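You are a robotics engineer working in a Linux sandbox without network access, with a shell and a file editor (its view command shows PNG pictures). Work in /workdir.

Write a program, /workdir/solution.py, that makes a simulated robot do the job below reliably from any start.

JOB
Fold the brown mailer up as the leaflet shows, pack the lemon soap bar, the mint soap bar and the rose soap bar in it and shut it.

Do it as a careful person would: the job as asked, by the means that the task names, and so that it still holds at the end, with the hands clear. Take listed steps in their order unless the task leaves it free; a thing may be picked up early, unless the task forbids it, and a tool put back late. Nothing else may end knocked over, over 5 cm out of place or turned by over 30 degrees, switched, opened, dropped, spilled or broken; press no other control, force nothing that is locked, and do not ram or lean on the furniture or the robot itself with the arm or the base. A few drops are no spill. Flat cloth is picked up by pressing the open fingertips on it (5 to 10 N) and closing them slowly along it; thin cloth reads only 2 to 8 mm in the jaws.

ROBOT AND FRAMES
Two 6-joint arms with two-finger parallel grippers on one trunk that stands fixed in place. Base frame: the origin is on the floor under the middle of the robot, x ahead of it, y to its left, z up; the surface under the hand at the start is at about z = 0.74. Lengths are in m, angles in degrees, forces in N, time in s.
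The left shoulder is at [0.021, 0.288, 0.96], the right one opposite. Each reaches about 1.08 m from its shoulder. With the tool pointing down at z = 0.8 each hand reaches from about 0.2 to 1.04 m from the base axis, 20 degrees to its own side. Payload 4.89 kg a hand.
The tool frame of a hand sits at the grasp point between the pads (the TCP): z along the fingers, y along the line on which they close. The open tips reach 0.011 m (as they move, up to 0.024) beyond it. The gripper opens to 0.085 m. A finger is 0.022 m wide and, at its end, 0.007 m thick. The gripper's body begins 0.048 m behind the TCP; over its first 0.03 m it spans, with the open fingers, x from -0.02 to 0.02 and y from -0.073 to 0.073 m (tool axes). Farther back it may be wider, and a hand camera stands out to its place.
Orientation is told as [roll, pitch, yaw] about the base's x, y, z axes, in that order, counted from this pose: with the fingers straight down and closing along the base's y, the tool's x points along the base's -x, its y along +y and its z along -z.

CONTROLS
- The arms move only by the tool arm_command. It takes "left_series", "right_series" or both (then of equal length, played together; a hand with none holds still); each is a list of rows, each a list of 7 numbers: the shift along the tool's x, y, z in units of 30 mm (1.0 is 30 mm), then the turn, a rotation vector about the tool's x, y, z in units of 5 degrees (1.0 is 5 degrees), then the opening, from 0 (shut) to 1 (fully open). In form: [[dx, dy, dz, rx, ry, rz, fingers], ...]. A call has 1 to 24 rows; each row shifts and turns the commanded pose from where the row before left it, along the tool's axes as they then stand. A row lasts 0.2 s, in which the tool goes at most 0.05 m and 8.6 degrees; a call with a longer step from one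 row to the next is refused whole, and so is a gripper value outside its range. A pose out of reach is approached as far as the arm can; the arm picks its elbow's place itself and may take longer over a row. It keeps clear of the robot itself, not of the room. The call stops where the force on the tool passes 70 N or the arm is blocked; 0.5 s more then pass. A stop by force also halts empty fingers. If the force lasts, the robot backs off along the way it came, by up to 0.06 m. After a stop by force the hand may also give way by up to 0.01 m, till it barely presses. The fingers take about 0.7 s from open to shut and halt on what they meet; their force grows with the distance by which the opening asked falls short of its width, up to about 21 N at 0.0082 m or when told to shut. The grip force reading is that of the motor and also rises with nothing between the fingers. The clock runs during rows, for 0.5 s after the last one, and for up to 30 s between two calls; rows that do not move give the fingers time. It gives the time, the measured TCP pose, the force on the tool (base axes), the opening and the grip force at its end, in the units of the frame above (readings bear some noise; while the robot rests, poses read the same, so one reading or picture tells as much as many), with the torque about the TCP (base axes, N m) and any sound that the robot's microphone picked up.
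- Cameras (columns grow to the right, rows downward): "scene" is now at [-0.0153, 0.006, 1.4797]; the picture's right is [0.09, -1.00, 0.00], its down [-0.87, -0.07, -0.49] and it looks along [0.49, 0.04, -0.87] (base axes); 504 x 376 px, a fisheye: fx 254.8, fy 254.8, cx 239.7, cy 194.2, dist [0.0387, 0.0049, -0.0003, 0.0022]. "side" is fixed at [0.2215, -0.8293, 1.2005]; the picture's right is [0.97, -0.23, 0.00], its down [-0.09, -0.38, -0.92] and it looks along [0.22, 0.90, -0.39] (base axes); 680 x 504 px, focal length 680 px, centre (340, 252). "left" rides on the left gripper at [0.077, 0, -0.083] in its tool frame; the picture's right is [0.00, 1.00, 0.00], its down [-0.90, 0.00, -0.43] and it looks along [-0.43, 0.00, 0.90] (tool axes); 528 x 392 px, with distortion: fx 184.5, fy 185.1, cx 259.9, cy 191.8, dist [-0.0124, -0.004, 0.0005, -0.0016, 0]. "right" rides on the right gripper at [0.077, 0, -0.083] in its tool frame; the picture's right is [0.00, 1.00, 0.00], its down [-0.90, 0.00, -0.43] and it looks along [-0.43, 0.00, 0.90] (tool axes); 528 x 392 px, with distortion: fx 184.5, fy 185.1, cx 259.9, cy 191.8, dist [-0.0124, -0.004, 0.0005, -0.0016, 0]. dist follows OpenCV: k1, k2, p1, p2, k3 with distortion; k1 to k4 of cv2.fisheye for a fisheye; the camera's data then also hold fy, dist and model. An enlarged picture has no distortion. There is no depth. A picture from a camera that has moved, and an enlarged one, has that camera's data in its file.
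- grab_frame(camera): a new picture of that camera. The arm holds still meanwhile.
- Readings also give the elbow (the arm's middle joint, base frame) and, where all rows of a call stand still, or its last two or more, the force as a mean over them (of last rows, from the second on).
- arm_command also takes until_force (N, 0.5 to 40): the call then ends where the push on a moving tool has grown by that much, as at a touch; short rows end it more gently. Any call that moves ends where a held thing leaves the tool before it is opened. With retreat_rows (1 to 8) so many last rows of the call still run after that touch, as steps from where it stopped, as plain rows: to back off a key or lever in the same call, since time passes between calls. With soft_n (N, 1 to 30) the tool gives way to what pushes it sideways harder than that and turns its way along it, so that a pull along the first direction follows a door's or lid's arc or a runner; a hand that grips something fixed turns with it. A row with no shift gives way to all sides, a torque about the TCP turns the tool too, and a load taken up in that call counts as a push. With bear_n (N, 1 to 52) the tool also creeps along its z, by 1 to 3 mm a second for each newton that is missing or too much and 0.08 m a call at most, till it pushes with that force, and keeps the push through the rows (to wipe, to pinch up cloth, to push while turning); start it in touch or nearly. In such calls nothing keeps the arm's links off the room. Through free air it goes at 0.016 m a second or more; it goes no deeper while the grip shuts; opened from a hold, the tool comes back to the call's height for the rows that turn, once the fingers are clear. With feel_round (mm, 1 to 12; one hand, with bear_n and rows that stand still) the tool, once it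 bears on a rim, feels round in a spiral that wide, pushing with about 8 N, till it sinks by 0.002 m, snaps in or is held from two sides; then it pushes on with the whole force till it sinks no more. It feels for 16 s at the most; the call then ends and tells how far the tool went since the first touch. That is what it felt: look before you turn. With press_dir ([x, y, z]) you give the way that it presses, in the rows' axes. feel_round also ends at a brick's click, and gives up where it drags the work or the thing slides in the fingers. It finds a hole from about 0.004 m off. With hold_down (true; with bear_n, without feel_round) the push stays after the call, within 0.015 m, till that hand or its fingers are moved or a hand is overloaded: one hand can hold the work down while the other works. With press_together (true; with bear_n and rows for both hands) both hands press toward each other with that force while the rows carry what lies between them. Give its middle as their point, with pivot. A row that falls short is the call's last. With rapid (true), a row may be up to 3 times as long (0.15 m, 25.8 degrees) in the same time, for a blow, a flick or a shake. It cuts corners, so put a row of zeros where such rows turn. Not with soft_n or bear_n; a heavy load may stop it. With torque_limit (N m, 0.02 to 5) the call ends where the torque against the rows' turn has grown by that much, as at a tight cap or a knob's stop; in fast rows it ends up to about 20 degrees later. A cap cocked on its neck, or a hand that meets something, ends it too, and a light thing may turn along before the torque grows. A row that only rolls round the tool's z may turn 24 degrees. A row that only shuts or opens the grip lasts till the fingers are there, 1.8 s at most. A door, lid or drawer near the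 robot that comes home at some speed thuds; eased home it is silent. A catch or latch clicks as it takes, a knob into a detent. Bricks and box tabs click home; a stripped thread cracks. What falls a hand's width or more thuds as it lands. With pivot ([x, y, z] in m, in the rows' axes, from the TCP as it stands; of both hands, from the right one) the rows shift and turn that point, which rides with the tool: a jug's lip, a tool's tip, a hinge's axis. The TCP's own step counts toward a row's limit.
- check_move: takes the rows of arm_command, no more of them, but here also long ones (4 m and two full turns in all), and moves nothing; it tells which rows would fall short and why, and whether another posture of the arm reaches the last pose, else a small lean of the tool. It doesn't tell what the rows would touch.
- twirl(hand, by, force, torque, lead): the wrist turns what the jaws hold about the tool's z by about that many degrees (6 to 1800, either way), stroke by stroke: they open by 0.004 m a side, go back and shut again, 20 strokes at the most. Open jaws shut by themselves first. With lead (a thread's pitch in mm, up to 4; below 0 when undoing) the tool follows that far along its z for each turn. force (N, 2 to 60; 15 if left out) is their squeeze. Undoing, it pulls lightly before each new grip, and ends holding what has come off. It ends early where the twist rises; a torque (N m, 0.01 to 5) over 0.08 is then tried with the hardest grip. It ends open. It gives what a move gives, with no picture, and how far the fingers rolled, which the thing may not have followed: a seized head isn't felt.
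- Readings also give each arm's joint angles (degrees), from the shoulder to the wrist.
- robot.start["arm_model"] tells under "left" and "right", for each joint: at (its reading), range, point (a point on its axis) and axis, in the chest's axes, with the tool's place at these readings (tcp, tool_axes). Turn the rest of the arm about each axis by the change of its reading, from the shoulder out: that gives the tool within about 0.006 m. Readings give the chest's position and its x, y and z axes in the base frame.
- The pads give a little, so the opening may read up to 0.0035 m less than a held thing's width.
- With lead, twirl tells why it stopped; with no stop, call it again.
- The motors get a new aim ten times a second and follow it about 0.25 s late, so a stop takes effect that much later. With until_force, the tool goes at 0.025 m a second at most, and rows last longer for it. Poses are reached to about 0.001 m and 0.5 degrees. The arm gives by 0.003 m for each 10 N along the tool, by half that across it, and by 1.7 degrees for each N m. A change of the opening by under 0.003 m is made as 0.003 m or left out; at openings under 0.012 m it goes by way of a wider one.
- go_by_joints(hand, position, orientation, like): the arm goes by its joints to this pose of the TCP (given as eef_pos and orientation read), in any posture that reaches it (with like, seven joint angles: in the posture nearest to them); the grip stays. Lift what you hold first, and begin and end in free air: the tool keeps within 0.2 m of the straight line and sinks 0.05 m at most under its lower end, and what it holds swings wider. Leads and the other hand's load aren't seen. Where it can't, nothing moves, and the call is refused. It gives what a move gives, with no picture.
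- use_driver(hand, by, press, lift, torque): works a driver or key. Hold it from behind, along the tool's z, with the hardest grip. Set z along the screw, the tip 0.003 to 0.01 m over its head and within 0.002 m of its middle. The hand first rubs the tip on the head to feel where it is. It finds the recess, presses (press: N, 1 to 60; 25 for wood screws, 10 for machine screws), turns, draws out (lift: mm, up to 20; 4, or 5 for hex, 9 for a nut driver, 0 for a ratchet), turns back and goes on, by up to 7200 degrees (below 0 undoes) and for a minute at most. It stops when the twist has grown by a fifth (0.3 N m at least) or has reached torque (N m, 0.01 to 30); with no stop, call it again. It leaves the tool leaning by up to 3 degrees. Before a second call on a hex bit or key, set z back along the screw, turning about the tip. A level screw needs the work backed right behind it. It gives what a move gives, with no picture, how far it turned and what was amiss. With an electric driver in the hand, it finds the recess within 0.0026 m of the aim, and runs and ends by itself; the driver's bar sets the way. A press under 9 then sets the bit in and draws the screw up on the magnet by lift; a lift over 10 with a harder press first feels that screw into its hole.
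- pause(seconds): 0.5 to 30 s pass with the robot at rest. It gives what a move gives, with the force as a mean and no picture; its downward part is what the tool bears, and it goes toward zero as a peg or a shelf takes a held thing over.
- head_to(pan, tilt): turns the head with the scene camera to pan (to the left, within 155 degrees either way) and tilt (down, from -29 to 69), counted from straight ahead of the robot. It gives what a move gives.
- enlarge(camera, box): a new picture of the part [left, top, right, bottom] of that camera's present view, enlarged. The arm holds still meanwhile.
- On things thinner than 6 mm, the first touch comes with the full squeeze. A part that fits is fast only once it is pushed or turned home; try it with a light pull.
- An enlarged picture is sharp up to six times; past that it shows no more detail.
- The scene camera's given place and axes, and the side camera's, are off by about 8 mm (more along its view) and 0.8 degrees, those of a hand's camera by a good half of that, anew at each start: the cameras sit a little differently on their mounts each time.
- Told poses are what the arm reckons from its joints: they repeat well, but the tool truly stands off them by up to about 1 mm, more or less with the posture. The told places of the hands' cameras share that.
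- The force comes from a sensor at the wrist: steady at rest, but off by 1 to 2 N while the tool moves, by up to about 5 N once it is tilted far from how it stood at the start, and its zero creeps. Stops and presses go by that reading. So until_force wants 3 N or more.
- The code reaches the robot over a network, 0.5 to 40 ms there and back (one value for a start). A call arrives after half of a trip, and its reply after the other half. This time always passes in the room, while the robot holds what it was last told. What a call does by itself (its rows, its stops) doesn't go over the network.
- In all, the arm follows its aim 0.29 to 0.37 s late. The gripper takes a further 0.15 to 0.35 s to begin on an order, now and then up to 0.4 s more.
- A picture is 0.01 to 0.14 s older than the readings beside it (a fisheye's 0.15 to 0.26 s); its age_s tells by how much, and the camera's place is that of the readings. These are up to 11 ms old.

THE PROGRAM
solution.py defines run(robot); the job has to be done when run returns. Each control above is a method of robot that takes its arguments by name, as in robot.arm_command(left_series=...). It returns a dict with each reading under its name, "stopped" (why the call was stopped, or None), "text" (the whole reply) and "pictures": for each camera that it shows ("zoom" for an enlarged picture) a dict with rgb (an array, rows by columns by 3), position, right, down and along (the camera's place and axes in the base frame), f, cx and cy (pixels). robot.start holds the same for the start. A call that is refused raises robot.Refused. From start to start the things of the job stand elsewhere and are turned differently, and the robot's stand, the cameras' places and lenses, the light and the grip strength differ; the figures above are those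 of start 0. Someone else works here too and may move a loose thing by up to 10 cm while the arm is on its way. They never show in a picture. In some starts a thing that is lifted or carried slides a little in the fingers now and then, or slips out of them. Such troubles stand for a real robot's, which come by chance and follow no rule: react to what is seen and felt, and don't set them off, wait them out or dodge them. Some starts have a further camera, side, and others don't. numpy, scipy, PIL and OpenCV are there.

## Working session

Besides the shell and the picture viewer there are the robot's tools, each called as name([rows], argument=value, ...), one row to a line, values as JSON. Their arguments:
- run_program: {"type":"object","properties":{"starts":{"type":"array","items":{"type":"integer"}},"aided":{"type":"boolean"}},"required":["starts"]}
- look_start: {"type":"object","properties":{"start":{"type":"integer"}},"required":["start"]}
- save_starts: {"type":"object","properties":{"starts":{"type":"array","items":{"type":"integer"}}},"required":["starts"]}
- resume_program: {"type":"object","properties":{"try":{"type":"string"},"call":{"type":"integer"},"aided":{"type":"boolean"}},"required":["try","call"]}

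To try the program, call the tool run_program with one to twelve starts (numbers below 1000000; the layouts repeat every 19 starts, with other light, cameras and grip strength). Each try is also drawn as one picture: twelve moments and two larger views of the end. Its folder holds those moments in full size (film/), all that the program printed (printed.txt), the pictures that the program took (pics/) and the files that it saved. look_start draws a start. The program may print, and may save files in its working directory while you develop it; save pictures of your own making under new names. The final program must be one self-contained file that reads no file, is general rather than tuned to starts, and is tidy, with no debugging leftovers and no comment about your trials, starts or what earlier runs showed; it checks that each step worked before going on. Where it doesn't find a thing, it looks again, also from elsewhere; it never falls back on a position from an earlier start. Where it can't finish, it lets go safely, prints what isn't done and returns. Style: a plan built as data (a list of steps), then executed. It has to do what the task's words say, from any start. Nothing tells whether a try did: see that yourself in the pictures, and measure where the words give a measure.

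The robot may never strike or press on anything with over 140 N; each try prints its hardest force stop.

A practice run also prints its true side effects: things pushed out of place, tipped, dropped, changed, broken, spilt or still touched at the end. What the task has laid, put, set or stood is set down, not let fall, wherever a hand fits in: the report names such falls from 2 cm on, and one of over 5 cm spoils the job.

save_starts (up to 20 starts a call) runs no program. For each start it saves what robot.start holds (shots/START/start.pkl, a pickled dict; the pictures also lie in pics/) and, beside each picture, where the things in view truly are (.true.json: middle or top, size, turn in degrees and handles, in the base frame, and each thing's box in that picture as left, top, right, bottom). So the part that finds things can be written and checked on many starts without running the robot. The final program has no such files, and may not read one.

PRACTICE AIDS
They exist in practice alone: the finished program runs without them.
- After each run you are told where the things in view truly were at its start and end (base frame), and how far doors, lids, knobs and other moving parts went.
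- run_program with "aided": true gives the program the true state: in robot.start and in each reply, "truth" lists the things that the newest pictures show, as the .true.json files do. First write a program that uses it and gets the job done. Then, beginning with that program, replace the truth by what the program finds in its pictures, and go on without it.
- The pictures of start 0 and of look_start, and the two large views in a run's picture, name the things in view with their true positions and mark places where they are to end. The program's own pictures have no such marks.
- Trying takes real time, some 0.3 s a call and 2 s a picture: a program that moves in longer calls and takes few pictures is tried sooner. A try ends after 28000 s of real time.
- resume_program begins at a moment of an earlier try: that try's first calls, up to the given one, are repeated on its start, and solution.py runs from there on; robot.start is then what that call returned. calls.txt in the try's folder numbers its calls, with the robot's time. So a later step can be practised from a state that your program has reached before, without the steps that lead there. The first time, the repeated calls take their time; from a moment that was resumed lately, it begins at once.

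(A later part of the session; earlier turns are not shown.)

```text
truly, at the end (base frame, m): brown mailer middle [0.485, 0.078, 0.741], turned -94.0 degrees; lemon soap bar middle [0.49, 0.132, 0.751], turned -97.0 degrees; brown mailer inside top [0.489, 0.078, 0.743], turned -94.0 degrees; mint soap bar middle [0.486, 0.025, 0.751], turned 90.0 degrees; rose soap bar middle [0.487, 0.078, 0.751], turned -93.0 degrees; filter housing middle [0.535, -0.303, 0.789], turned -90.0 degrees; brown mailer left wall top middle [0.491, 0.168, 0.805], turned to 86.5 degrees (shut 90.0, open 0.0); carbon cartridge middle [0.55, -0.385, 0.783], turned -90.0 degrees; brown mailer left front ear middle [0.461, 0.17, 0.772], turned to 89.4 degrees (shut 90.0, open 0.0); brown mailer left outer wall middle [0.491, 0.172, 0.773], turned to 89.6 degrees (shut 90.0, open 0.0); brown mailer left lid wing middle [0.492, 0.16, 0.779], turned to 89.1 degrees (shut 90.0, open 0.0); brown mailer left inner wall middle [0.49, 0.164, 0.774], turned to 92.8 degrees (shut 90.0, open 0.0); brown mailer left back ear middle [0.519, 0.166, 0.771], turned to 89.5 degrees (shut 90.0, open 0.0); filter housing middle [0.625, -0.303, 0.789], turned -90.0 degrees; spout ring middle [0.517, 0.455, 0.746], turned -90.0 degrees; mineral cartridge middle [0.63, -0.385, 0.783], turned -90.0 degrees
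truly, parts that move: brown mailer left inner wall turns from 90 (shut) to 0 (open) degrees: -0 at the start, -0 to 139.9 on the way, 92.8 at the end; brown mailer left wall top turns from 90 (shut) to 0 (open) degrees: -0 at the start, -0 to 89 on the way, 86.5 at the end; brown mailer left front ear turns from 90 (shut) to 0 (open) degrees: -0 at the start, -50.7 to 153.5 on the way, 89.4 at the end; brown mailer left outer wall turns from 90 (shut) to 0 (open) degrees: -0 at the start, -0.1 to 90.5 on the way, 89.6 at the end; brown mailer right inner wall turns from 90 (shut) to 0 (open) degrees: -0 at the start, -0 to 139.3 on the way, 87.1 at the end; brown mailer back wall turns from 90 (shut) to 0 (open) degrees: -0 at the start, -0 to 146.5 on the way, 91.1 at the end; brown mailer lid turns from 90 (shut) to 0 (open) degrees: -0 at the start, -12.2 to 91.5 on the way, 91.5 at the end; brown mailer right back ear turns from 90 (shut) to 0 (open) degrees: 0 at the start, -24.2 to 158.2 on the way, 90 at the end

start 237: the program ran to its end; ended at 739 s after 339 calls; force stops 0; side effects: none; picture: runs/088_start237/film.png
truly, at the start (base frame, m): brown mailer middle [0.486, 0.008, 0.741], turned -114.0 degrees; lemon soap bar middle [0.712, 0.223, 0.748], turned 140.0 degrees; brown mailer inside top [0.49, 0.006, 0.743], turned -114.0 degrees; mint soap bar middle [0.532, -0.198, 0.748], turned 70.0 degrees; rose soap bar middle [0.688, -0.221, 0.748], turned 111.0 degrees; filter housing middle [0.575, -0.353, 0.789], turned -90.0 degrees; filter housing middle [0.485, -0.353, 0.789], turned -90.0 degrees; filter housing middle [0.665, -0.353, 0.789], turned -90.0 degrees; brown mailer right lid wing middle [0.593, -0.156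, 0.741], turned to 0.0 degrees (shut 90.0, open 0.0); brown mailer right back ear middle [0.515, -0.128, 0.741], turned to 0.0 degrees (shut 90.0, open 0.0); brown mailer left wall top middle [0.552, 0.153, 0.741], turned to -0.0 degrees (shut 90.0, open 0.0); brown mailer left outer wall middle [0.538, 0.122, 0.741], turned to -0.0 degrees (shut 90.0, open 0.0); mineral cartridge middle [0.58, -0.435, 0.783], turned -90.0 degrees; brown mailer left inner wall middle [0.566, 0.184, 0.741], turned to -0.0 degrees (shut 90.0, open 0.0); brown mailer lid middle [0.636, -0.06, 0.741], turned to -0.0 degrees (shut 90.0, open 0.0); brown mailer right wall top middle [0.421, -0.138, 0.741], turned to -0.0 degrees (shut 90.0, open 0.0)
truly, at the end (base frame, m): brown mailer middle [0.493, 0.011, 0.741], turned -116.0 degrees; lemon soap bar middle [0.522, 0.058, 0.751], turned 60.0 degrees; brown mailer inside top [0.496, 0.009, 0.743], turned -116.0 degrees; mint soap bar middle [0.473, -0.038, 0.751], turned 68.0 degrees; rose soap bar middle [0.496, 0.011, 0.751], turned 64.0 degrees; filter housing middle [0.485, -0.353, 0.789], turned -90.0 degrees; carbon cartridge middle [0.5, -0.435, 0.783], turned -90.0 degrees; filter housing middle [0.575, -0.353, 0.789], turned -90.0 degrees; spout ring middle [0.467, 0.405, 0.746], turned -90.0 degrees; red ringed valve middle [0.55, 0.38, 0.774], turned -90.0 degrees; mineral cartridge middle [0.58, -0.435, 0.783], turned -90.0 degrees; blue ringed valve middle [0.55, 0.438, 0.774], turned -90.0 degrees; valve collar middle [0.455, 0.485, 0.754], turned -90.0 degrees; brown mailer right wall top middle [0.453, -0.07, 0.804], turned to 90.9 degrees (shut 90.0, open 0.0); brown mailer left wall top middle [0.532, 0.092, 0.805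], turned to 88.0 degrees (shut 90.0, open 0.0); filter housing middle [0.665, -0.353, 0.789], turned -90.0 degrees
truly, parts that move: brown mailer right lid wing turns from 90 (shut) to 0 (open) degrees: 0 at the start, 0 to 150.7 on the way, 89 at the end; brown mailer right back ear turns from 90 (shut) to 0 (open) degrees: 0 at the start, -24.3 to 157.5 on the way, 89.5 at the end; brown mailer left wall top turns from 90 (shut) to 0 (open) degrees: -0 at the start, -0.5 to 89.9 on the way, 88 at the end; brown mailer left outer wall turns from 90 (shut) to 0 (open) degrees: -0 at the start, -0 to 90.5 on the way, 89.6 at the end; brown mailer left inner wall turns from 90 (shut) to 0 (open) degrees: -0 at the start, -0 to 139.1 on the way, 91.3 at the end; brown mailer lid turns from 90 (shut) to 0 (open) degrees: -0 at the start, -12.1 to 91 on the way, 91 at the end; brown mailer right wall top turns from 90 (shut) to 0 (open) degrees: -0 at the start, -0 to 93 on the way, 90.9 at the end; brown mailer right inner wall turns from 90 (shut) to 0 (open) degrees: -0 at the start, -0 to 139.2 on the way, 88.4 at the end

start 241: the program ran to its end; ended at 879 s after 396 calls; force stops 0; side effects: none; picture: runs/088_start241/film.png
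truly, at the start (base frame, m): brown mailer middle [0.41, 0.016, 0.741], turned 26.0 degrees; lemon soap bar middle [0.557, 0.284, 0.748], turned 140.0 degrees; brown mailer inside top [0.408, 0.019, 0.743], turned 26.0 degrees; mint soap bar middle [0.576, -0.168, 0.748], turned 154.0 degrees; rose soap bar middle [0.377, -0.225, 0.748], turned -70.0 degrees; filter housing middle [0.565, -0.353, 0.789], turned -90.0 degrees; blue button middle [0.52, 0.38, 0.747], turned -90.0 degrees; soap parcel leaflet middle [0.738, 0.105, 0.873], turned -85.0 degrees; red ringed valve middle [0.45, 0.38, 0.774], turned -90.0 degrees; brown mailer right lid wing middle [0.431, 0.209, 0.741], turned to 0.0 degrees (shut 90.0, open 0.0); brown mailer right back ear middle [0.474, 0.139, 0.741], turned to 0.0 degrees (shut 90.0, open 0.0); brown mailer right inner wall middle [0.583, 0.102, 0.741], turned to -0.0 degrees (shut 90.0, open 0.0); filter housing middle [0.475, -0.353, 0.789], turned -90.0 degrees; brown mailer right wall top middle [0.553, 0.086, 0.741], turned to -0.0 degrees (shut 90.0, open 0.0); red button middle [0.52, 0.438, 0.747], turned -90.0 degrees; blue ringed valve middle [0.45, 0.438, 0.774], turned -90.0 degrees
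truly, at the end (base frame, m): brown mailer middle [0.346, 0.013, 0.741], turned -89.0 degrees; lemon soap bar middle [0.35, 0.066, 0.751], turned 87.0 degrees; brown mailer inside top [0.35, 0.013, 0.743], turned -89.0 degrees; mint soap bar middle [0.352, -0.042, 0.751], turned -86.0 degrees; rose soap bar middle [0.348, 0.012, 0.751], turned -89.0 degrees; filter housing middle [0.385, -0.353, 0.789], turned -90.0 degrees; filter housing middle [0.475, -0.353, 0.789], turned -90.0 degrees; red ringed valve middle [0.45, 0.38, 0.774], turned -90.0 degrees; carbon cartridge middle [0.4, -0.435, 0.783], turned -90.0 degrees; mineral cartridge middle [0.48, -0.435, 0.783], turned -90.0 degrees; filter housing middle [0.565, -0.353, 0.789], turned -90.0 degrees; blue ringed valve middle [0.45, 0.438, 0.774], turned -90.0 degrees; spout ring middle [0.367, 0.405, 0.746], turned -90.0 degrees; blue button middle [0.52, 0.38, 0.747], turned -90.0 degrees; silt cartridge middle [0.56, -0.435, 0.783], turned -90.0 degrees; red button middle [0.52, 0.438, 0.747], turned -90.0 degrees
truly, parts that move: brown mailer right lid wing turns from 90 (shut) to 0 (open) degrees: 0 at the start, -0.1 to 147.7 on the way, 89 at the end; brown mailer right back ear turns from 90 (shut) to 0 (open) degrees: 0 at the start, -24.9 to 157.7 on the way, 89.9 at the end; brown mailer right inner wall turns from 90 (shut) to 0 (open) degrees: -0 at the start, -0 to 139.5 on the way, 86.4 at the end; brown mailer right wall top turns from 90 (shut) to 0 (open) degrees: -0 at the start, -0.6 to 94.1 on the way, 92.9 at the end; brown mailer back wall turns from 90 (shut) to 0 (open) degrees: -0 at the start, -0.1 to 146.8 on the way, 91.1 at the end; brown mailer lid turns from 90 (shut) to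 0 (open) degrees: -0 at the start, -10.6 to 89.3 on the way, 89.3 at the end; brown mailer right outer wall turns from 90 (shut) to 0 (open) degrees: -0 at the start, -0 to 90.5 on the way, 89.6 at the end; brown mailer left back ear turns from 90 (shut) to 0 (open) degrees: 0 at the start, -24.9 to 160.3 on the way, 89.5 at the end

start 242: the program ran to its end; ended at 793 s after 358 calls; force stops 0; side effects: none; picture: runs/088_start242/film.png
truly, at the start (base frame, m): brown mailer middle [0.379, 0.02, 0.741], turned -67.0 degrees; lemon soap bar middle [0.604, 0.319, 0.748], turned 86.0 degrees; brown mailer inside top [0.383, 0.022, 0.743], turned -67.0 degrees; mint soap bar middle [0.606, -0.097, 0.748], turned -102.0 degrees; rose soap bar middle [0.681, -0.2, 0.748], turned 7.0 degrees; filter housing middle [0.615, -0.353, 0.789], turned -90.0 degrees; filter housing middle [0.525, -0.353, 0.789], turned -90.0 degrees; blue button middle [0.57, 0.38, 0.747], turned -90.0 degrees; brown mailer tuck flap middle [0.602, 0.115, 0.741], turned to -0.0 degrees (shut 90.0, open 0.0); red ringed valve middle [0.5, 0.38, 0.774], turned -90.0 degrees; soap parcel leaflet middle [0.806, 0.062, 0.873], turned -89.0 degrees; filter housing middle [0.435, -0.353, 0.789], turned -90.0 degrees; brown mailer left lid wing middle [0.489, 0.181, 0.741], turned to 0.0 degrees (shut 90.0, open 0.0); red button middle [0.57, 0.438, 0.747], turned -90.0 degrees; brown mailer right inner wall middle [0.455, -0.158, 0.741], turned to -0.0 degrees (shut 90.0, open 0.0); blue ringed valve middle [0.5, 0.438, 0.774], turned -90.0 degrees
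truly, at the end (base frame, m): brown mailer middle [0.398, 0.053, 0.741], turned -82.0 degrees; lemon soap bar middle [0.395, 0.107, 0.751], turned 95.0 degrees; brown mailer inside top [0.402, 0.054, 0.743], turned -82.0 degrees; mint soap bar middle [0.411, 0.001, 0.751], turned -78.0 degrees; rose soap bar middle [0.4, 0.053, 0.751], turned -80.0 degrees; filter housing middle [0.435, -0.353, 0.789], turned -90.0 degrees; filter housing middle [0.525, -0.353, 0.789], turned -90.0 degrees; carbon cartridge middle [0.45, -0.435, 0.783], turned -90.0 degrees; red ringed valve middle [0.5, 0.38, 0.774], turned -90.0 degrees; spout ring middle [0.417, 0.405, 0.746], turned -90.0 degrees; mineral cartridge middle [0.53, -0.435, 0.783], turned -90.0 degrees; brown mailer left wall top middle [0.384, 0.142, 0.804], turned to 91.4 degrees (shut 90.0, open 0.0); blue ringed valve middle [0.5, 0.438, 0.774], turned -90.0 degrees; filter housing middle [0.615, -0.353, 0.789], turned -90.0 degrees; brown mailer left back ear middle [0.412, 0.146, 0.771], turned to 89.5 degrees (shut 90.0, open 0.0); brown mailer left outer wall middle [0.384, 0.146, 0.773], turned to 89.6 degrees (shut 90.0, open 0.0)
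truly, parts that move: brown mailer tuck flap turns from 90 (shut) to 0 (open) degrees: -0 at the start, -49.8 to 119.2 on the way, 89.6 at the end; brown mailer left lid wing turns from 90 (shut) to 0 (open) degrees: 0 at the start, 0 to 146.5 on the way, 89 at the end; brown mailer right inner wall turns from 90 (shut) to 0 (open) degrees: -0 at the start, -0 to 139.4 on the way, 87.3 at the end; brown mailer back wall turns from 90 (shut) to 0 (open) degrees: -0 at the start, -0 to 147.1 on the way, 91.1 at the end; brown mailer lid turns from 90 (shut) to 0 (open) degrees: -0 at the start, -12.4 to 90 on the way, 90 at the end; brown mailer right back ear turns from 90 (shut) to 0 (open) degrees: 0 at the start, -25.8 to 157.5 on the way, 90 at the end; brown mailer left back ear turns from 90 (shut) to 0 (open) degrees: 0 at the start, -25.8 to 158.3 on the way, 89.5 at the end; brown mailer right lid wing turns from 90 (shut) to 0 (open) degrees: 0 at the start, 0 to 148.4 on the way, 89 at the end
Trouble while trying to pack the rose soap bar: stopped in row 14 (right hand): the held thing left the tool

start 243: the program ran to its end; ended at 867 s after 407 calls; force stops 0; side effects: none; picture: runs/088_start243/film.png
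truly, at the start (base frame, m): brown mailer middle [0.302, 0.054, 0.741], turned -85.0 degrees; lemon soap bar middle [0.514, 0.285, 0.748], turned -178.0 degrees; brown mailer inside top [0.306, 0.054, 0.743], turned -85.0 degrees; mint soap bar middle [0.478, -0.156, 0.748], turned 76.0 degrees; rose soap bar middle [0.574, -0.08, 0.748], turned -113.0 degrees; filter housing middle [0.475, -0.353, 0.789], turned -90.0 degrees; filter housing middle [0.565, -0.353, 0.789], turned -90.0 degrees; filter housing middle [0.385, -0.353, 0.789], turned -90.0 degrees; brown mailer left lid wing middle [0.457, 0.172, 0.741], turned to 0.0 degrees (shut 90.0, open 0.0); blue button middle [0.52, 0.38, 0.747], turned -90.0 degrees; red ringed valve middle [0.45, 0.38, 0.774], turned -90.0 degrees; mineral cartridge middle [0.48, -0.435, 0.783], turned -90.0 degrees; soap parcel leaflet middle [0.737, 0.064, 0.873], turned -92.0 degrees; silt cartridge middle [0.56, -0.435, 0.783], turned -90.0 degrees; brown mailer tuck flap middle [0.543, 0.073, 0.741], turned to -0.0 degrees (shut 90.0, open 0.0); red button middle [0.52, 0.438, 0.747], turned -90.0 degrees
truly, at the end (base frame, m): brown mailer middle [0.343, 0.01, 0.741], turned -89.0 degrees; lemon soap bar middle [0.347, 0.063, 0.751], turned 88.0 degrees; brown mailer inside top [0.347, 0.011, 0.743], turned -89.0 degrees; mint soap bar middle [0.35, -0.042, 0.751], turned 95.0 degrees; rose soap bar middle [0.347, 0.01, 0.751], turned -89.0 degrees; filter housing middle [0.385, -0.353, 0.789], turned -90.0 degrees; filter housing middle [0.475, -0.353, 0.789], turned -90.0 degrees; red ringed valve middle [0.45, 0.38, 0.774], turned -90.0 degrees; carbon cartridge middle [0.4, -0.435, 0.783], turned -90.0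 degrees; mineral cartridge middle [0.48, -0.435, 0.783], turned -90.0 degrees; filter housing middle [0.565, -0.353, 0.789], turned -90.0 degrees; blue ringed valve middle [0.45, 0.438, 0.774], turned -90.0 degrees; spout ring middle [0.367, 0.405, 0.746], turned -90.0 degrees; blue button middle [0.52, 0.38, 0.747], turned -90.0 degrees; silt cartridge middle [0.56, -0.435, 0.783], turned -90.0 degrees; red button middle [0.52, 0.438, 0.747], turned -90.0 degrees
truly, parts that move: brown mailer left lid wing turns from 90 (shut) to 0 (open) degrees: 0 at the start, 0 to 149 on the way, 89 at the end; brown mailer tuck flap turns from 90 (shut) to 0 (open) degrees: -0 at the start, -50.4 to 119.7 on the way, 88.5 at the end; brown mailer back wall turns from 90 (shut) to 0 (open) degrees: -0 at the start, -0.1 to 148 on the way, 91.2 at the end; brown mailer lid turns from 90 (shut) to 0 (open) degrees: -0 at the start, -10.5 to 91.1 on the way, 91.1 at the end; brown mailer right back ear turns from 90 (shut) to 0 (open) degrees: 0 at the start, -27.8 to 158.2 on the way, 89.8 at the end; brown mailer left back ear turns from 90 (shut) to 0 (open) degrees: 0 at the start, -27.8 to 159.8 on the way, 89.5 at the end; brown mailer right outer wall turns from 90 (shut) to 0 (open) degrees: -0 at the start, -0.1 to 90.5 on the way, 89.6 at the end; brown mailer left outer wall turns from 90 (shut) to 0 (open) degrees: -0 at the start, -0 to 90.5 on the way, 89.6 at the end
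Trouble while trying to pack the mint soap bar: the mint bar is not between the fingers
Trouble while trying to pack the mint soap bar: stopped in row 7 (right hand): the held thing left the tool
Trouble while trying to pack the mint soap bar: stopped in row 5 (right hand): the held thing left the tool

start 244: the program ran to its end; ended at 727 s after 333 calls; force stops 0; side effects: none; picture: runs/088_start244/film.png
truly, at the start (base frame, m): brown mailer middle [0.382, 0.053, 0.741], turned -71.0 degrees; lemon soap bar middle [0.503, 0.303, 0.748], turned 19.0 degrees; brown mailer inside top [0.386, 0.054, 0.743], turned -71.0 degrees; mint soap bar middle [0.646, -0.25, 0.748], turned -146.0 degrees; rose soap bar middle [0.65, -0.137, 0.748], turned 114.0 degrees; brown mailer tuck flap middle [0.611, 0.132, 0.741], turned to -0.0 degrees (shut 90.0, open 0.0); brown mailer left lid wing middle [0.503, 0.206, 0.741], turned to 0.0 degrees (shut 90.0, open 0.0); brown mailer lid middle [0.538, 0.106, 0.741], turned to -0.0 degrees (shut 90.0, open 0.0); brown mailer left back ear middle [0.422, 0.186, 0.741], turned to 0.0 degrees (shut 90.0, open 0.0); brown mailer back wall middle [0.461, 0.08, 0.741], turned to -0.0 degrees (shut 90.0, open 0.0); blue button middle [0.57, 0.38, 0.747], turned -90.0 degrees; red ringed valve middle [0.5, 0.38, 0.774], turned -90.0 degrees; filter housing middle [0.525, -0.353, 0.789], turned -90.0 degrees; soap parcel leaflet middle [0.825, 0.093, 0.873], turned -91.0 degrees; brown mailer right lid wing middle [0.572, 0.007, 0.741], turned to 0.0 degrees (shut 90.0, open 0.0); filter housing middle [0.615, -0.353, 0.789], turned -90.0 degrees
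truly, at the end (base frame, m): brown mailer middle [0.42, 0.055, 0.741], turned -79.0 degrees; lemon soap bar middle [0.415, 0.109, 0.751], turned -83.0 degrees; brown mailer inside top [0.424, 0.055, 0.743], turned -79.0 degrees; mint soap bar middle [0.435, 0.005, 0.751], turned -75.0 degrees; rose soap bar middle [0.422, 0.056, 0.751], turned 101.0 degrees; filter housing middle [0.435, -0.353, 0.789], turned -90.0 degrees; filter housing middle [0.525, -0.353, 0.789], turned -90.0 degrees; carbon cartridge middle [0.45, -0.435, 0.783], turned -90.0 degrees; red ringed valve middle [0.5, 0.38, 0.774], turned -90.0 degrees; spout ring middle [0.417, 0.405, 0.746], turned -90.0 degrees; brown mailer left wall top middle [0.402, 0.143, 0.804], turned to 91.1 degrees (shut 90.0, open 0.0); mineral cartridge middle [0.53, -0.435, 0.783], turned -90.0 degrees; blue ringed valve middle [0.5, 0.438, 0.774], turned -90.0 degrees; brown mailer left back ear middle [0.43, 0.149, 0.771], turned to 89.5 degrees (shut 90.0, open 0.0); brown mailer left outer wall middle [0.402, 0.146, 0.773], turned to 89.6 degrees (shut 90.0, open 0.0); filter housing middle [0.615, -0.353, 0.789], turned -90.0 degrees
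truly, parts that move: brown mailer tuck flap turns from 90 (shut) to 0 (open) degrees: -0 at the start, -50.1 to 130.4 on the way, 88.9 at the end; brown mailer left lid wing turns from 90 (shut) to 0 (open) degrees: 0 at the start, 0 to 146.4 on the way, 89 at the end; brown mailer lid turns from 90 (shut) to 0 (open) degrees: -0 at the start, -11.7 to 90.7 on the way, 90.7 at the end; brown mailer left back ear turns from 90 (shut) to 0 (open) degrees: 0 at the start, -26.3 to 157.2 on the way, 89.5 at the end; brown mailer back wall turns from 90 (shut) to 0 (open) degrees: -0 at the start, -0.1 to 147.2 on the way, 91.1 at the end; brown mailer right lid wing turns from 90 (shut) to 0 (open) degrees: 0 at the start, 0 to 148.3 on the way, 89 at the end; brown mailer left inner wall turns from 90 (shut) to 0 (open) degrees: -0 at the start, -0 to 140.3 on the way, 88.2 at the end; brown mailer right back ear turns from 90 (shut) to 0 (open) degrees: 0 at the start, -26.3 to 158.6 on the way, 90 at the end
```

```bash
cd /workdir && dev/s | grep -v "^18 \(ALL\|END\)" | cut -c1-170; sed -n '/^== 9/,$p' runs/088_start229/log.txt | cut -c1-170 | head -90
```

```text
##### runs/088_start228
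1   next [350. -50. -80.] cost now 17648 z 739.6 edge 198
1   next None cost now 168 z 739.6 edge 198
13 !! Trouble while trying to pack the mint soap bar: the mint bar is not where it was seen
13 !! Trouble while trying to pack the mint soap bar: the mint bar is not where it was seen
  worst err [1.9, 0.5] share 0.64 fmax (50.0, '10') clicks 2 gauges 82 76 88 87 97 87 97 89 90 90 88 88 37 90
##### runs/088_start229
1   next [ 370.   50. -105.] cost now 243400 z 740.1 edge 198
1   next None cost now 364 z 740.1 edge 198
11  204 l -233.5,-11.7,0.4 F -9,-1,2 | MOVED red ringed valve [452. 281. 774.]
11  207 l -243.3,-11.9,3.9 F -1,-0,1 | MOVED blue ringed valve [451. 343. 775.]
11 !! Trouble while trying to fold the left side wall up and roll it in: the left outer wall stands at 12 degrees instead of 90
11 !! Trouble while trying to fold the left side wall up and roll it in: something lies on the mailer
11 !! Trouble while trying to fold the left side wall up and roll it in: the left outer wall stands at 12 degrees instead of 90
11 !! Trouble while trying to fold the left side wall up and roll it in: the left outer wall stands at 6 degrees instead of 90
11 !! Not done: fold the left side wall up and roll it in
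11 ALL BW=91 FW=91 LBE=92 LFE=65 LIW=88 LOW=4 RBE=90 RFE=91 RIW=91 ROW=90 RWT=87
11 END 834.2
  worst err [42.5, 0.6] share 0.31 fmax (63.0, '11') clicks 1 gauges 88 76 88 87 97 87 97 89 90 12 12 6
##### runs/088_start230
1   next [340.   0. -90.] cost now 106424 z 739.7 edge 194
1   next None cost now 238 z 739.7 edge 194
  worst err [1.9, 0.6] share 0.78 fmax (41.0, '11') clicks 2 gauges 82 76 88 87 97 87 97 89 90 90 88 88 37 90
##### runs/088_start231
1   next [440. -90. -90.] cost now 6500 z 739.9 edge 290
1   next None cost now 3 z 739.9 edge 290
13  245 r 270.7,123.2,8.4 F -1,1,1 w58.9 | MOVED filter housing [ 575. -455.  789.]
  worst err [1.7, 0.5] share 0.75 fmax (45.0, '11') clicks 2 gauges 82 76 88 87 97 87 97 89 90 90 88 88 37 90
##### runs/088_start233
1   next [340.   0. -90.] cost now 326811 z 740.3 edge 194
1   next None cost now 400 z 740.3 edge 194
  worst err [1.6, 0.5] share 0.72 fmax (39.0, '2') clicks 2 gauges 88 76 88 87 97 87 97 89 90 90 88 88 37 90
##### runs/088_start234
1   next [340. -10. -90.] cost now 67068 z 740.2 edge 194
1   next None cost now 51 z 740.2 edge 194
  worst err [1.5, 0.6] share 0.81 fmax (39.0, '10') clicks 2 gauges 88 76 88 87 97 87 97 89 90 90 88 88 37 90
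##### runs/088_start236
1   next [480.  80. -95.] cost now 501 z 740.1 edge 342
1   next None cost now 217 z 740.1 edge 342
  worst err [1.6, 0.6] share 0.62 fmax (51.0, '10') clicks 2 gauges 82 76 88 87 97 87 97 89 90 90 88 88 37 90
##### runs/088_start237
1   next None cost now 176 z 740.1 edge 294
1   next None cost now 123 z 740.1 edge 294
  worst err [1.5, 0.8] share 0.77 fmax (37.0, '2') clicks 2 gauges 88 76 88 87 97 87 97 89 90 90 88 88 37 90
##### runs/088_start241
1   next [408.5   1.6  -4. ] cost now 4979 z 739.7 edge 194
1   next [394.2  17.8 -32. ] cost now 18873 z 739.7 edge 194
1   next [353.6  20.2 -61.7] cost now 607462 z 739.7 edge 194
1   next [360.1  41.2 -72.4] cost now 723473 z 739.7 edge 194
1   next [340.  30. -95.] cost now 161587 z 739.7 edge 194
1   next [340.  10. -90.] cost now 162205 z 739.7 edge 194
1   next [340.  10. -90.] cost now 1538 z 739.7 edge 194
1   next None cost now 380 z 739.7 edge 194
  worst err [1.6, 0.5] share 0.75 fmax (41.0, '10') clicks 2 gauges 88 76 88 87 97 87 97 89 90 90 88 88 37 90
##### runs/088_start242
1   next [390.  60. -85.] cost now 124368 z 740.4 edge 242
1   next None cost now 74 z 740.4 edge 242
14 !! Trouble while trying to pack the rose soap bar: stopped in row 14 (right hand): the held thing left the tool
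  worst err [0.9, 0.6] share 0.79 fmax (48.0, '10') clicks 2 gauges 82 76 88 87 97 87 97 89 90 90 88 88 37 90
##### runs/088_start243
1   next [340.  10. -90.] cost now 279629 z 739.9 edge 198
1   next [340.  10. -90.] cost now 279552 z 739.9 edge 198
1   next None cost now 1181 z 739.9 edge 198
13 !! Trouble while trying to pack the mint soap bar: the mint bar is not between the fingers
13 !! Trouble while trying to pack the mint soap bar: stopped in row 7 (right hand): the held thing left the tool
13 !! Trouble while trying to pack the mint soap bar: stopped in row 5 (right hand): the held thing left the tool
  worst err [1.0, 0.6] share 0.78 fmax (42.0, '11') clicks 2 gauges 82 76 88 87 97 87 97 89 90 90 88 88 37 90
##### runs/088_start244
1   next [410.  50. -80.] cost now 90200 z 740.8 edge 246
1   next None cost now 6 z 740.8 edge 246
  worst err [2.5, 0.4] share 0.72 fmax (36.0, '2') clicks 2 gauges 82 76 88 87 97 87 97 89 90 90 88 88 37 90
== 9 square the front and back walls (call 156, 360 s)
 157 l -30.2,-4.5,39.8 F -1,-1,-0 | 
 158 l -21.6,-0.4,11.7 F -1,-1,-0 | 
 159 l -21.9,0.7,4.7 F -1,-6,25 | 
  fit 160 share 0.82 at [ 375.6   51.5 -105.1] err [0.5 0.  0.1] l-1 tf0 rlw-3 llw1 0.1s
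 161 r 60.4,-61.5,51.4 F -2,-3,0 | FW=93
 162 r 190.8,-40.5,119.4 F -1,-0,0 | FW=91
 163 r 40.5,57.0,49.9 F 1,1,1 | BW=92
 164 r 231.0,99.9,198.4 F -1,-0,0 | BW=88
  fit 167 share 0.95 at [ 375.5   51.2 -105.1] err [ 0.3 -0.5 -0.1] l-1 tf-0 rlw-2 llw-1 0.1s
  gauge back wall 89 
== 10 fold the right side wall up and roll it in (call 167, 387 s)
 168 l -30.3,-4.8,39.7 F -0,-1,0 | 
 169 l -21.4,0.7,11.5 F -1,-2,-0 | 
 170 l -21.4,0.6,4.9 F -1,-6,24 | 
  fit 171 share 0.83 at [ 375.5   51.5 -105.1] err [0.5 0.  0. ] l-1 tf-0 rlw-2 llw-28 0.1s
 173 r 217.5,-12.2,9.1 F -1,0,1 | 
   (174 stopped in row 6 (right hand): the force on the tool changed by as much as )
 175 l -21.3,0.8,4.9 F -1,-6,28 | 
 175 r 217.7,-12.1,3.1 F -1,1,2 | 
 176 r 216.8,-12.4,15.1 F -0,0,0 | 
  level -0.3
 177 r 233.1,-11.6,0.5 F 8,1,5 | 
 178 r 194.7,-12.3,60.3 F 3,-1,5 | M0.1,0.4/-0.1 RIW=55 RWT=11
 179 r 242.9,-12.5,19.9 F -1,0,1 | RIW=24 RWT=1
 180 r 243.1,-11.4,3.3 F -1,0,1 | 
 181 r 54.0,-11.6,92.6 F 1,0,1 | RIW=52 ROW=90 RWT=12
 182 r 75.1,14.2,49.3 F -1,-2,0 w46.0 | RIW=116 ROW=87 RWT=9
 183 r 82.7,21.0,34.9 F -3,-1,2 w27.5 | RBE=90 RIW=140 ROW=90 RWT=13
 184 l -21.5,1.4,8.7 F -2,-2,-0 | M2.6,0.7/-0.1 RWT=11
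 185 r 90.2,21.3,25.5 F 1,-1,3 w10.5 | M1.5,-0.1/0.3 RIW=123 RWT=55
 186 r 89.9,21.3,17.1 F 1,-1,12 w9.2 | M0.1,1.4/-0.6 RIW=120 RWT=60
 187 r 89.9,21.5,15.0 F 2,-1,18 w9.5 | RIW=104 RWT=76
   (188 heard: click)
 188 r 89.7,20.9,13.5 F 3,-1,25 w9.5 | RIW=94 RWT=86
 189 r 89.4,20.7,12.5 F 4,0,34 w9.5 | M-0.5,0.8/-0.1 RIW=87 RWT=93
 190 r 89.7,20.6,13.7 F -2,-1,0 w9.5 | 
 192 l -110.9,-20.3,168.7 F -0,-1,-0 | M0.5,0.3/0.1
  fit 194 share 0.93 at [ 375.7   50.8 -105.2] err [-0.1  0.2  0.3] l1 tf-1 rlw-1 llw0 0.1s
  gauge right outer wall 90 
== 11 fold the left side wall up and roll it in (call 194, 434 s)
 195 r 29.8,-4.5,40.1 F -0,-0,0 | 
 196 r 20.4,0.7,12.1 F -0,-0,-0 | 
 197 r 20.3,0.6,5.0 F 4,-2,23 | 
  fit 198 share 0.88 at [ 375.5   50.4 -105.2] err [-0.8 -0.1 -0. ] l1 tf-0 rlw0 llw1 0.1s
 199 l -217.2,-12.2,129.4 F -1,-1,-0 | M-0.8,-0.1/-0.0
 200 l -216.9,-12.1,9.8 F -1,-2,-0 | 
   (201 stopped in row 7 (left hand): the force on the tool changed by as much as w)
 202 r 19.8,1.0,4.8 F 1,-3,25 | 
 202 l -216.7,-12.1,3.2 F -1,-1,0 | 
 203 l -217.5,-13.0,15.0 F -1,-1,-1 | 
  level -0.2
 204 l -233.5,-11.7,0.4 F -9,-1,2 | MOVED red ringed valve [452. 281. 774.]
 205 l -195.3,-11.9,60.4 F -5,0,4 | LIW=55 LWT=12
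 206 l -243.5,-12.6,19.5 F -1,-1,0 | LIW=24 M-0.7,0.3/0.5
 207 l -243.3,-11.9,3.9 F -1,-0,1 | MOVED blue ringed valve [451. 343. 775.]
 208 l -54.6,-12.2,91.5 F -2,-2,1 | LIW=52
 209 l -78.9,11.3,61.8 F -3,-2,19 w62.5 | BW=90 LBE=125 LFE=95 LIW=103 LOW=71 LWT=14 M0.2,2.5/-1.3
 210 l -81.9,19.1,41.7 F 5,4,11 w63.5 | LBE=87 LFE=88 LIW=107 LOW=66 LWT=10
 211 r 21.4,1.4,8.7 F -1,-0,-0 | 
   (212 stopped in row 3 (left hand): the held thing left the tool; the commanded p)
 213 l -90.3,16.7,33.5 F -3,-1,10 w72.0 | LOW=57 M-1.5,-1.3/0.0
 214 l -91.0,16.2,32.5 F -7,2,43 w72.0 | 
 215 l -91.5,16.1,32.2 F -7,1,54 w72.0 | 
 216 l -91.2,16.1,32.5 F -5,-0,38 w72.0 | 
 217 l -84.6,17.0,36.9 F -2,-2,4 w66.0 | LIW=111 LOW=51 M11.4,3.7/1.0
 218 l -89.7,16.6,31.4 F -1,-1,6 w70.5 | LBE=86 LOW=46 M11.4,3.7/1.5
 219 l -91.5,16.4,25.9 F -8,0,23 w72.0 | LIW=113 LOW=43 M12.5,2.9/2.2
 220 l -92.5,16.0,24.7 F -12,1,32 w72.0 | 
 221 l -94.2,15.6,23.0 F -16,1,38 w72.0 | LOW=39
 222 l -95.8,15.5,20.6 F -23,-1,44 w72.0 | LOW=35 LWT=13 M14.4,2.6/2.3
 223 l -95.5,15.1,19.8 F -23,-0,53 w72.7 | LFE=85 LIW=110 LWT=15 M15.4,2.7/2.3
 224 l -89.9,15.1,21.4 F -3,-3,5 w72.0 | LIW=114 LWT=12 M20.6,2.0/2.1
 225 l -84.1,18.9,33.5 F -1,-2,2 w51.2 | LBE=80 LFE=80 LIW=129 LOW=20 LWT=9 M32.7,11.5/0.3
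 226 l -88.7,19.2,29.8 F 2,-4,13 w42.0 | LBE=67 LFE=65 LIW=137 LOW=3 LWT=6
 227 l -89.3,20.9,26.6 F -2,4,39 w45.2 | LIW=139 LWT=3
 228 l -89.2,21.5,25.4 F -1,9,47 w46.7 | M32.8,10.5/-0.2
 229 l -89.2,22.2,23.6 F -1,15,52 w49.3 | LIW=141 LWT=1
 230 l -89.1,22.7,21.8 F -3,16,59 w51.2 | 
 231 l -89.6,21.3,23.3 F -2,9,25 w50.5 | FW=88 M32.5,10.4/0.3
 232 l -84.0,19.3,32.4 F -1,-5,5 w30.7 | BW=88 LWT=5 M34.5,9.6/-1.2 RIW=89
 233 l -85.2,19.6,32.2 F 11,-4,23 w30.7 | LFE=67 LIW=146 LWT=0 M33.4,9.5/-1.5
 234 l -86.8,22.6,27.5 F 5,7,42 w39.3 | 
 235 l -87.0,23.0,25.5 F 5,11,49 w42.0 | 
 236 l -87.4,23.4,23.8 F 4,15,54 w44.7 | 
 237 l -88.2,22.2,24.0 F 4,11,26 w44.5 | M32.4,9.2/-0.9
 238 l -84.1,19.7,31.7 F 0,-3,5 w30.0 | LWT=4 M33.1,8.9/-1.8
 239 r 20.9,0.8,5.0 F 3,-2,23 | LOW=-0
   (240 stopped in row 7 (left hand): the held thing left the tool; the commanded p)
 241 l -200.3,-20.6,180.0 F -0,-1,-1 | LBE=77 LFE=74 LOW=13 M29.8,8.5/-1.0 RWT=89
```

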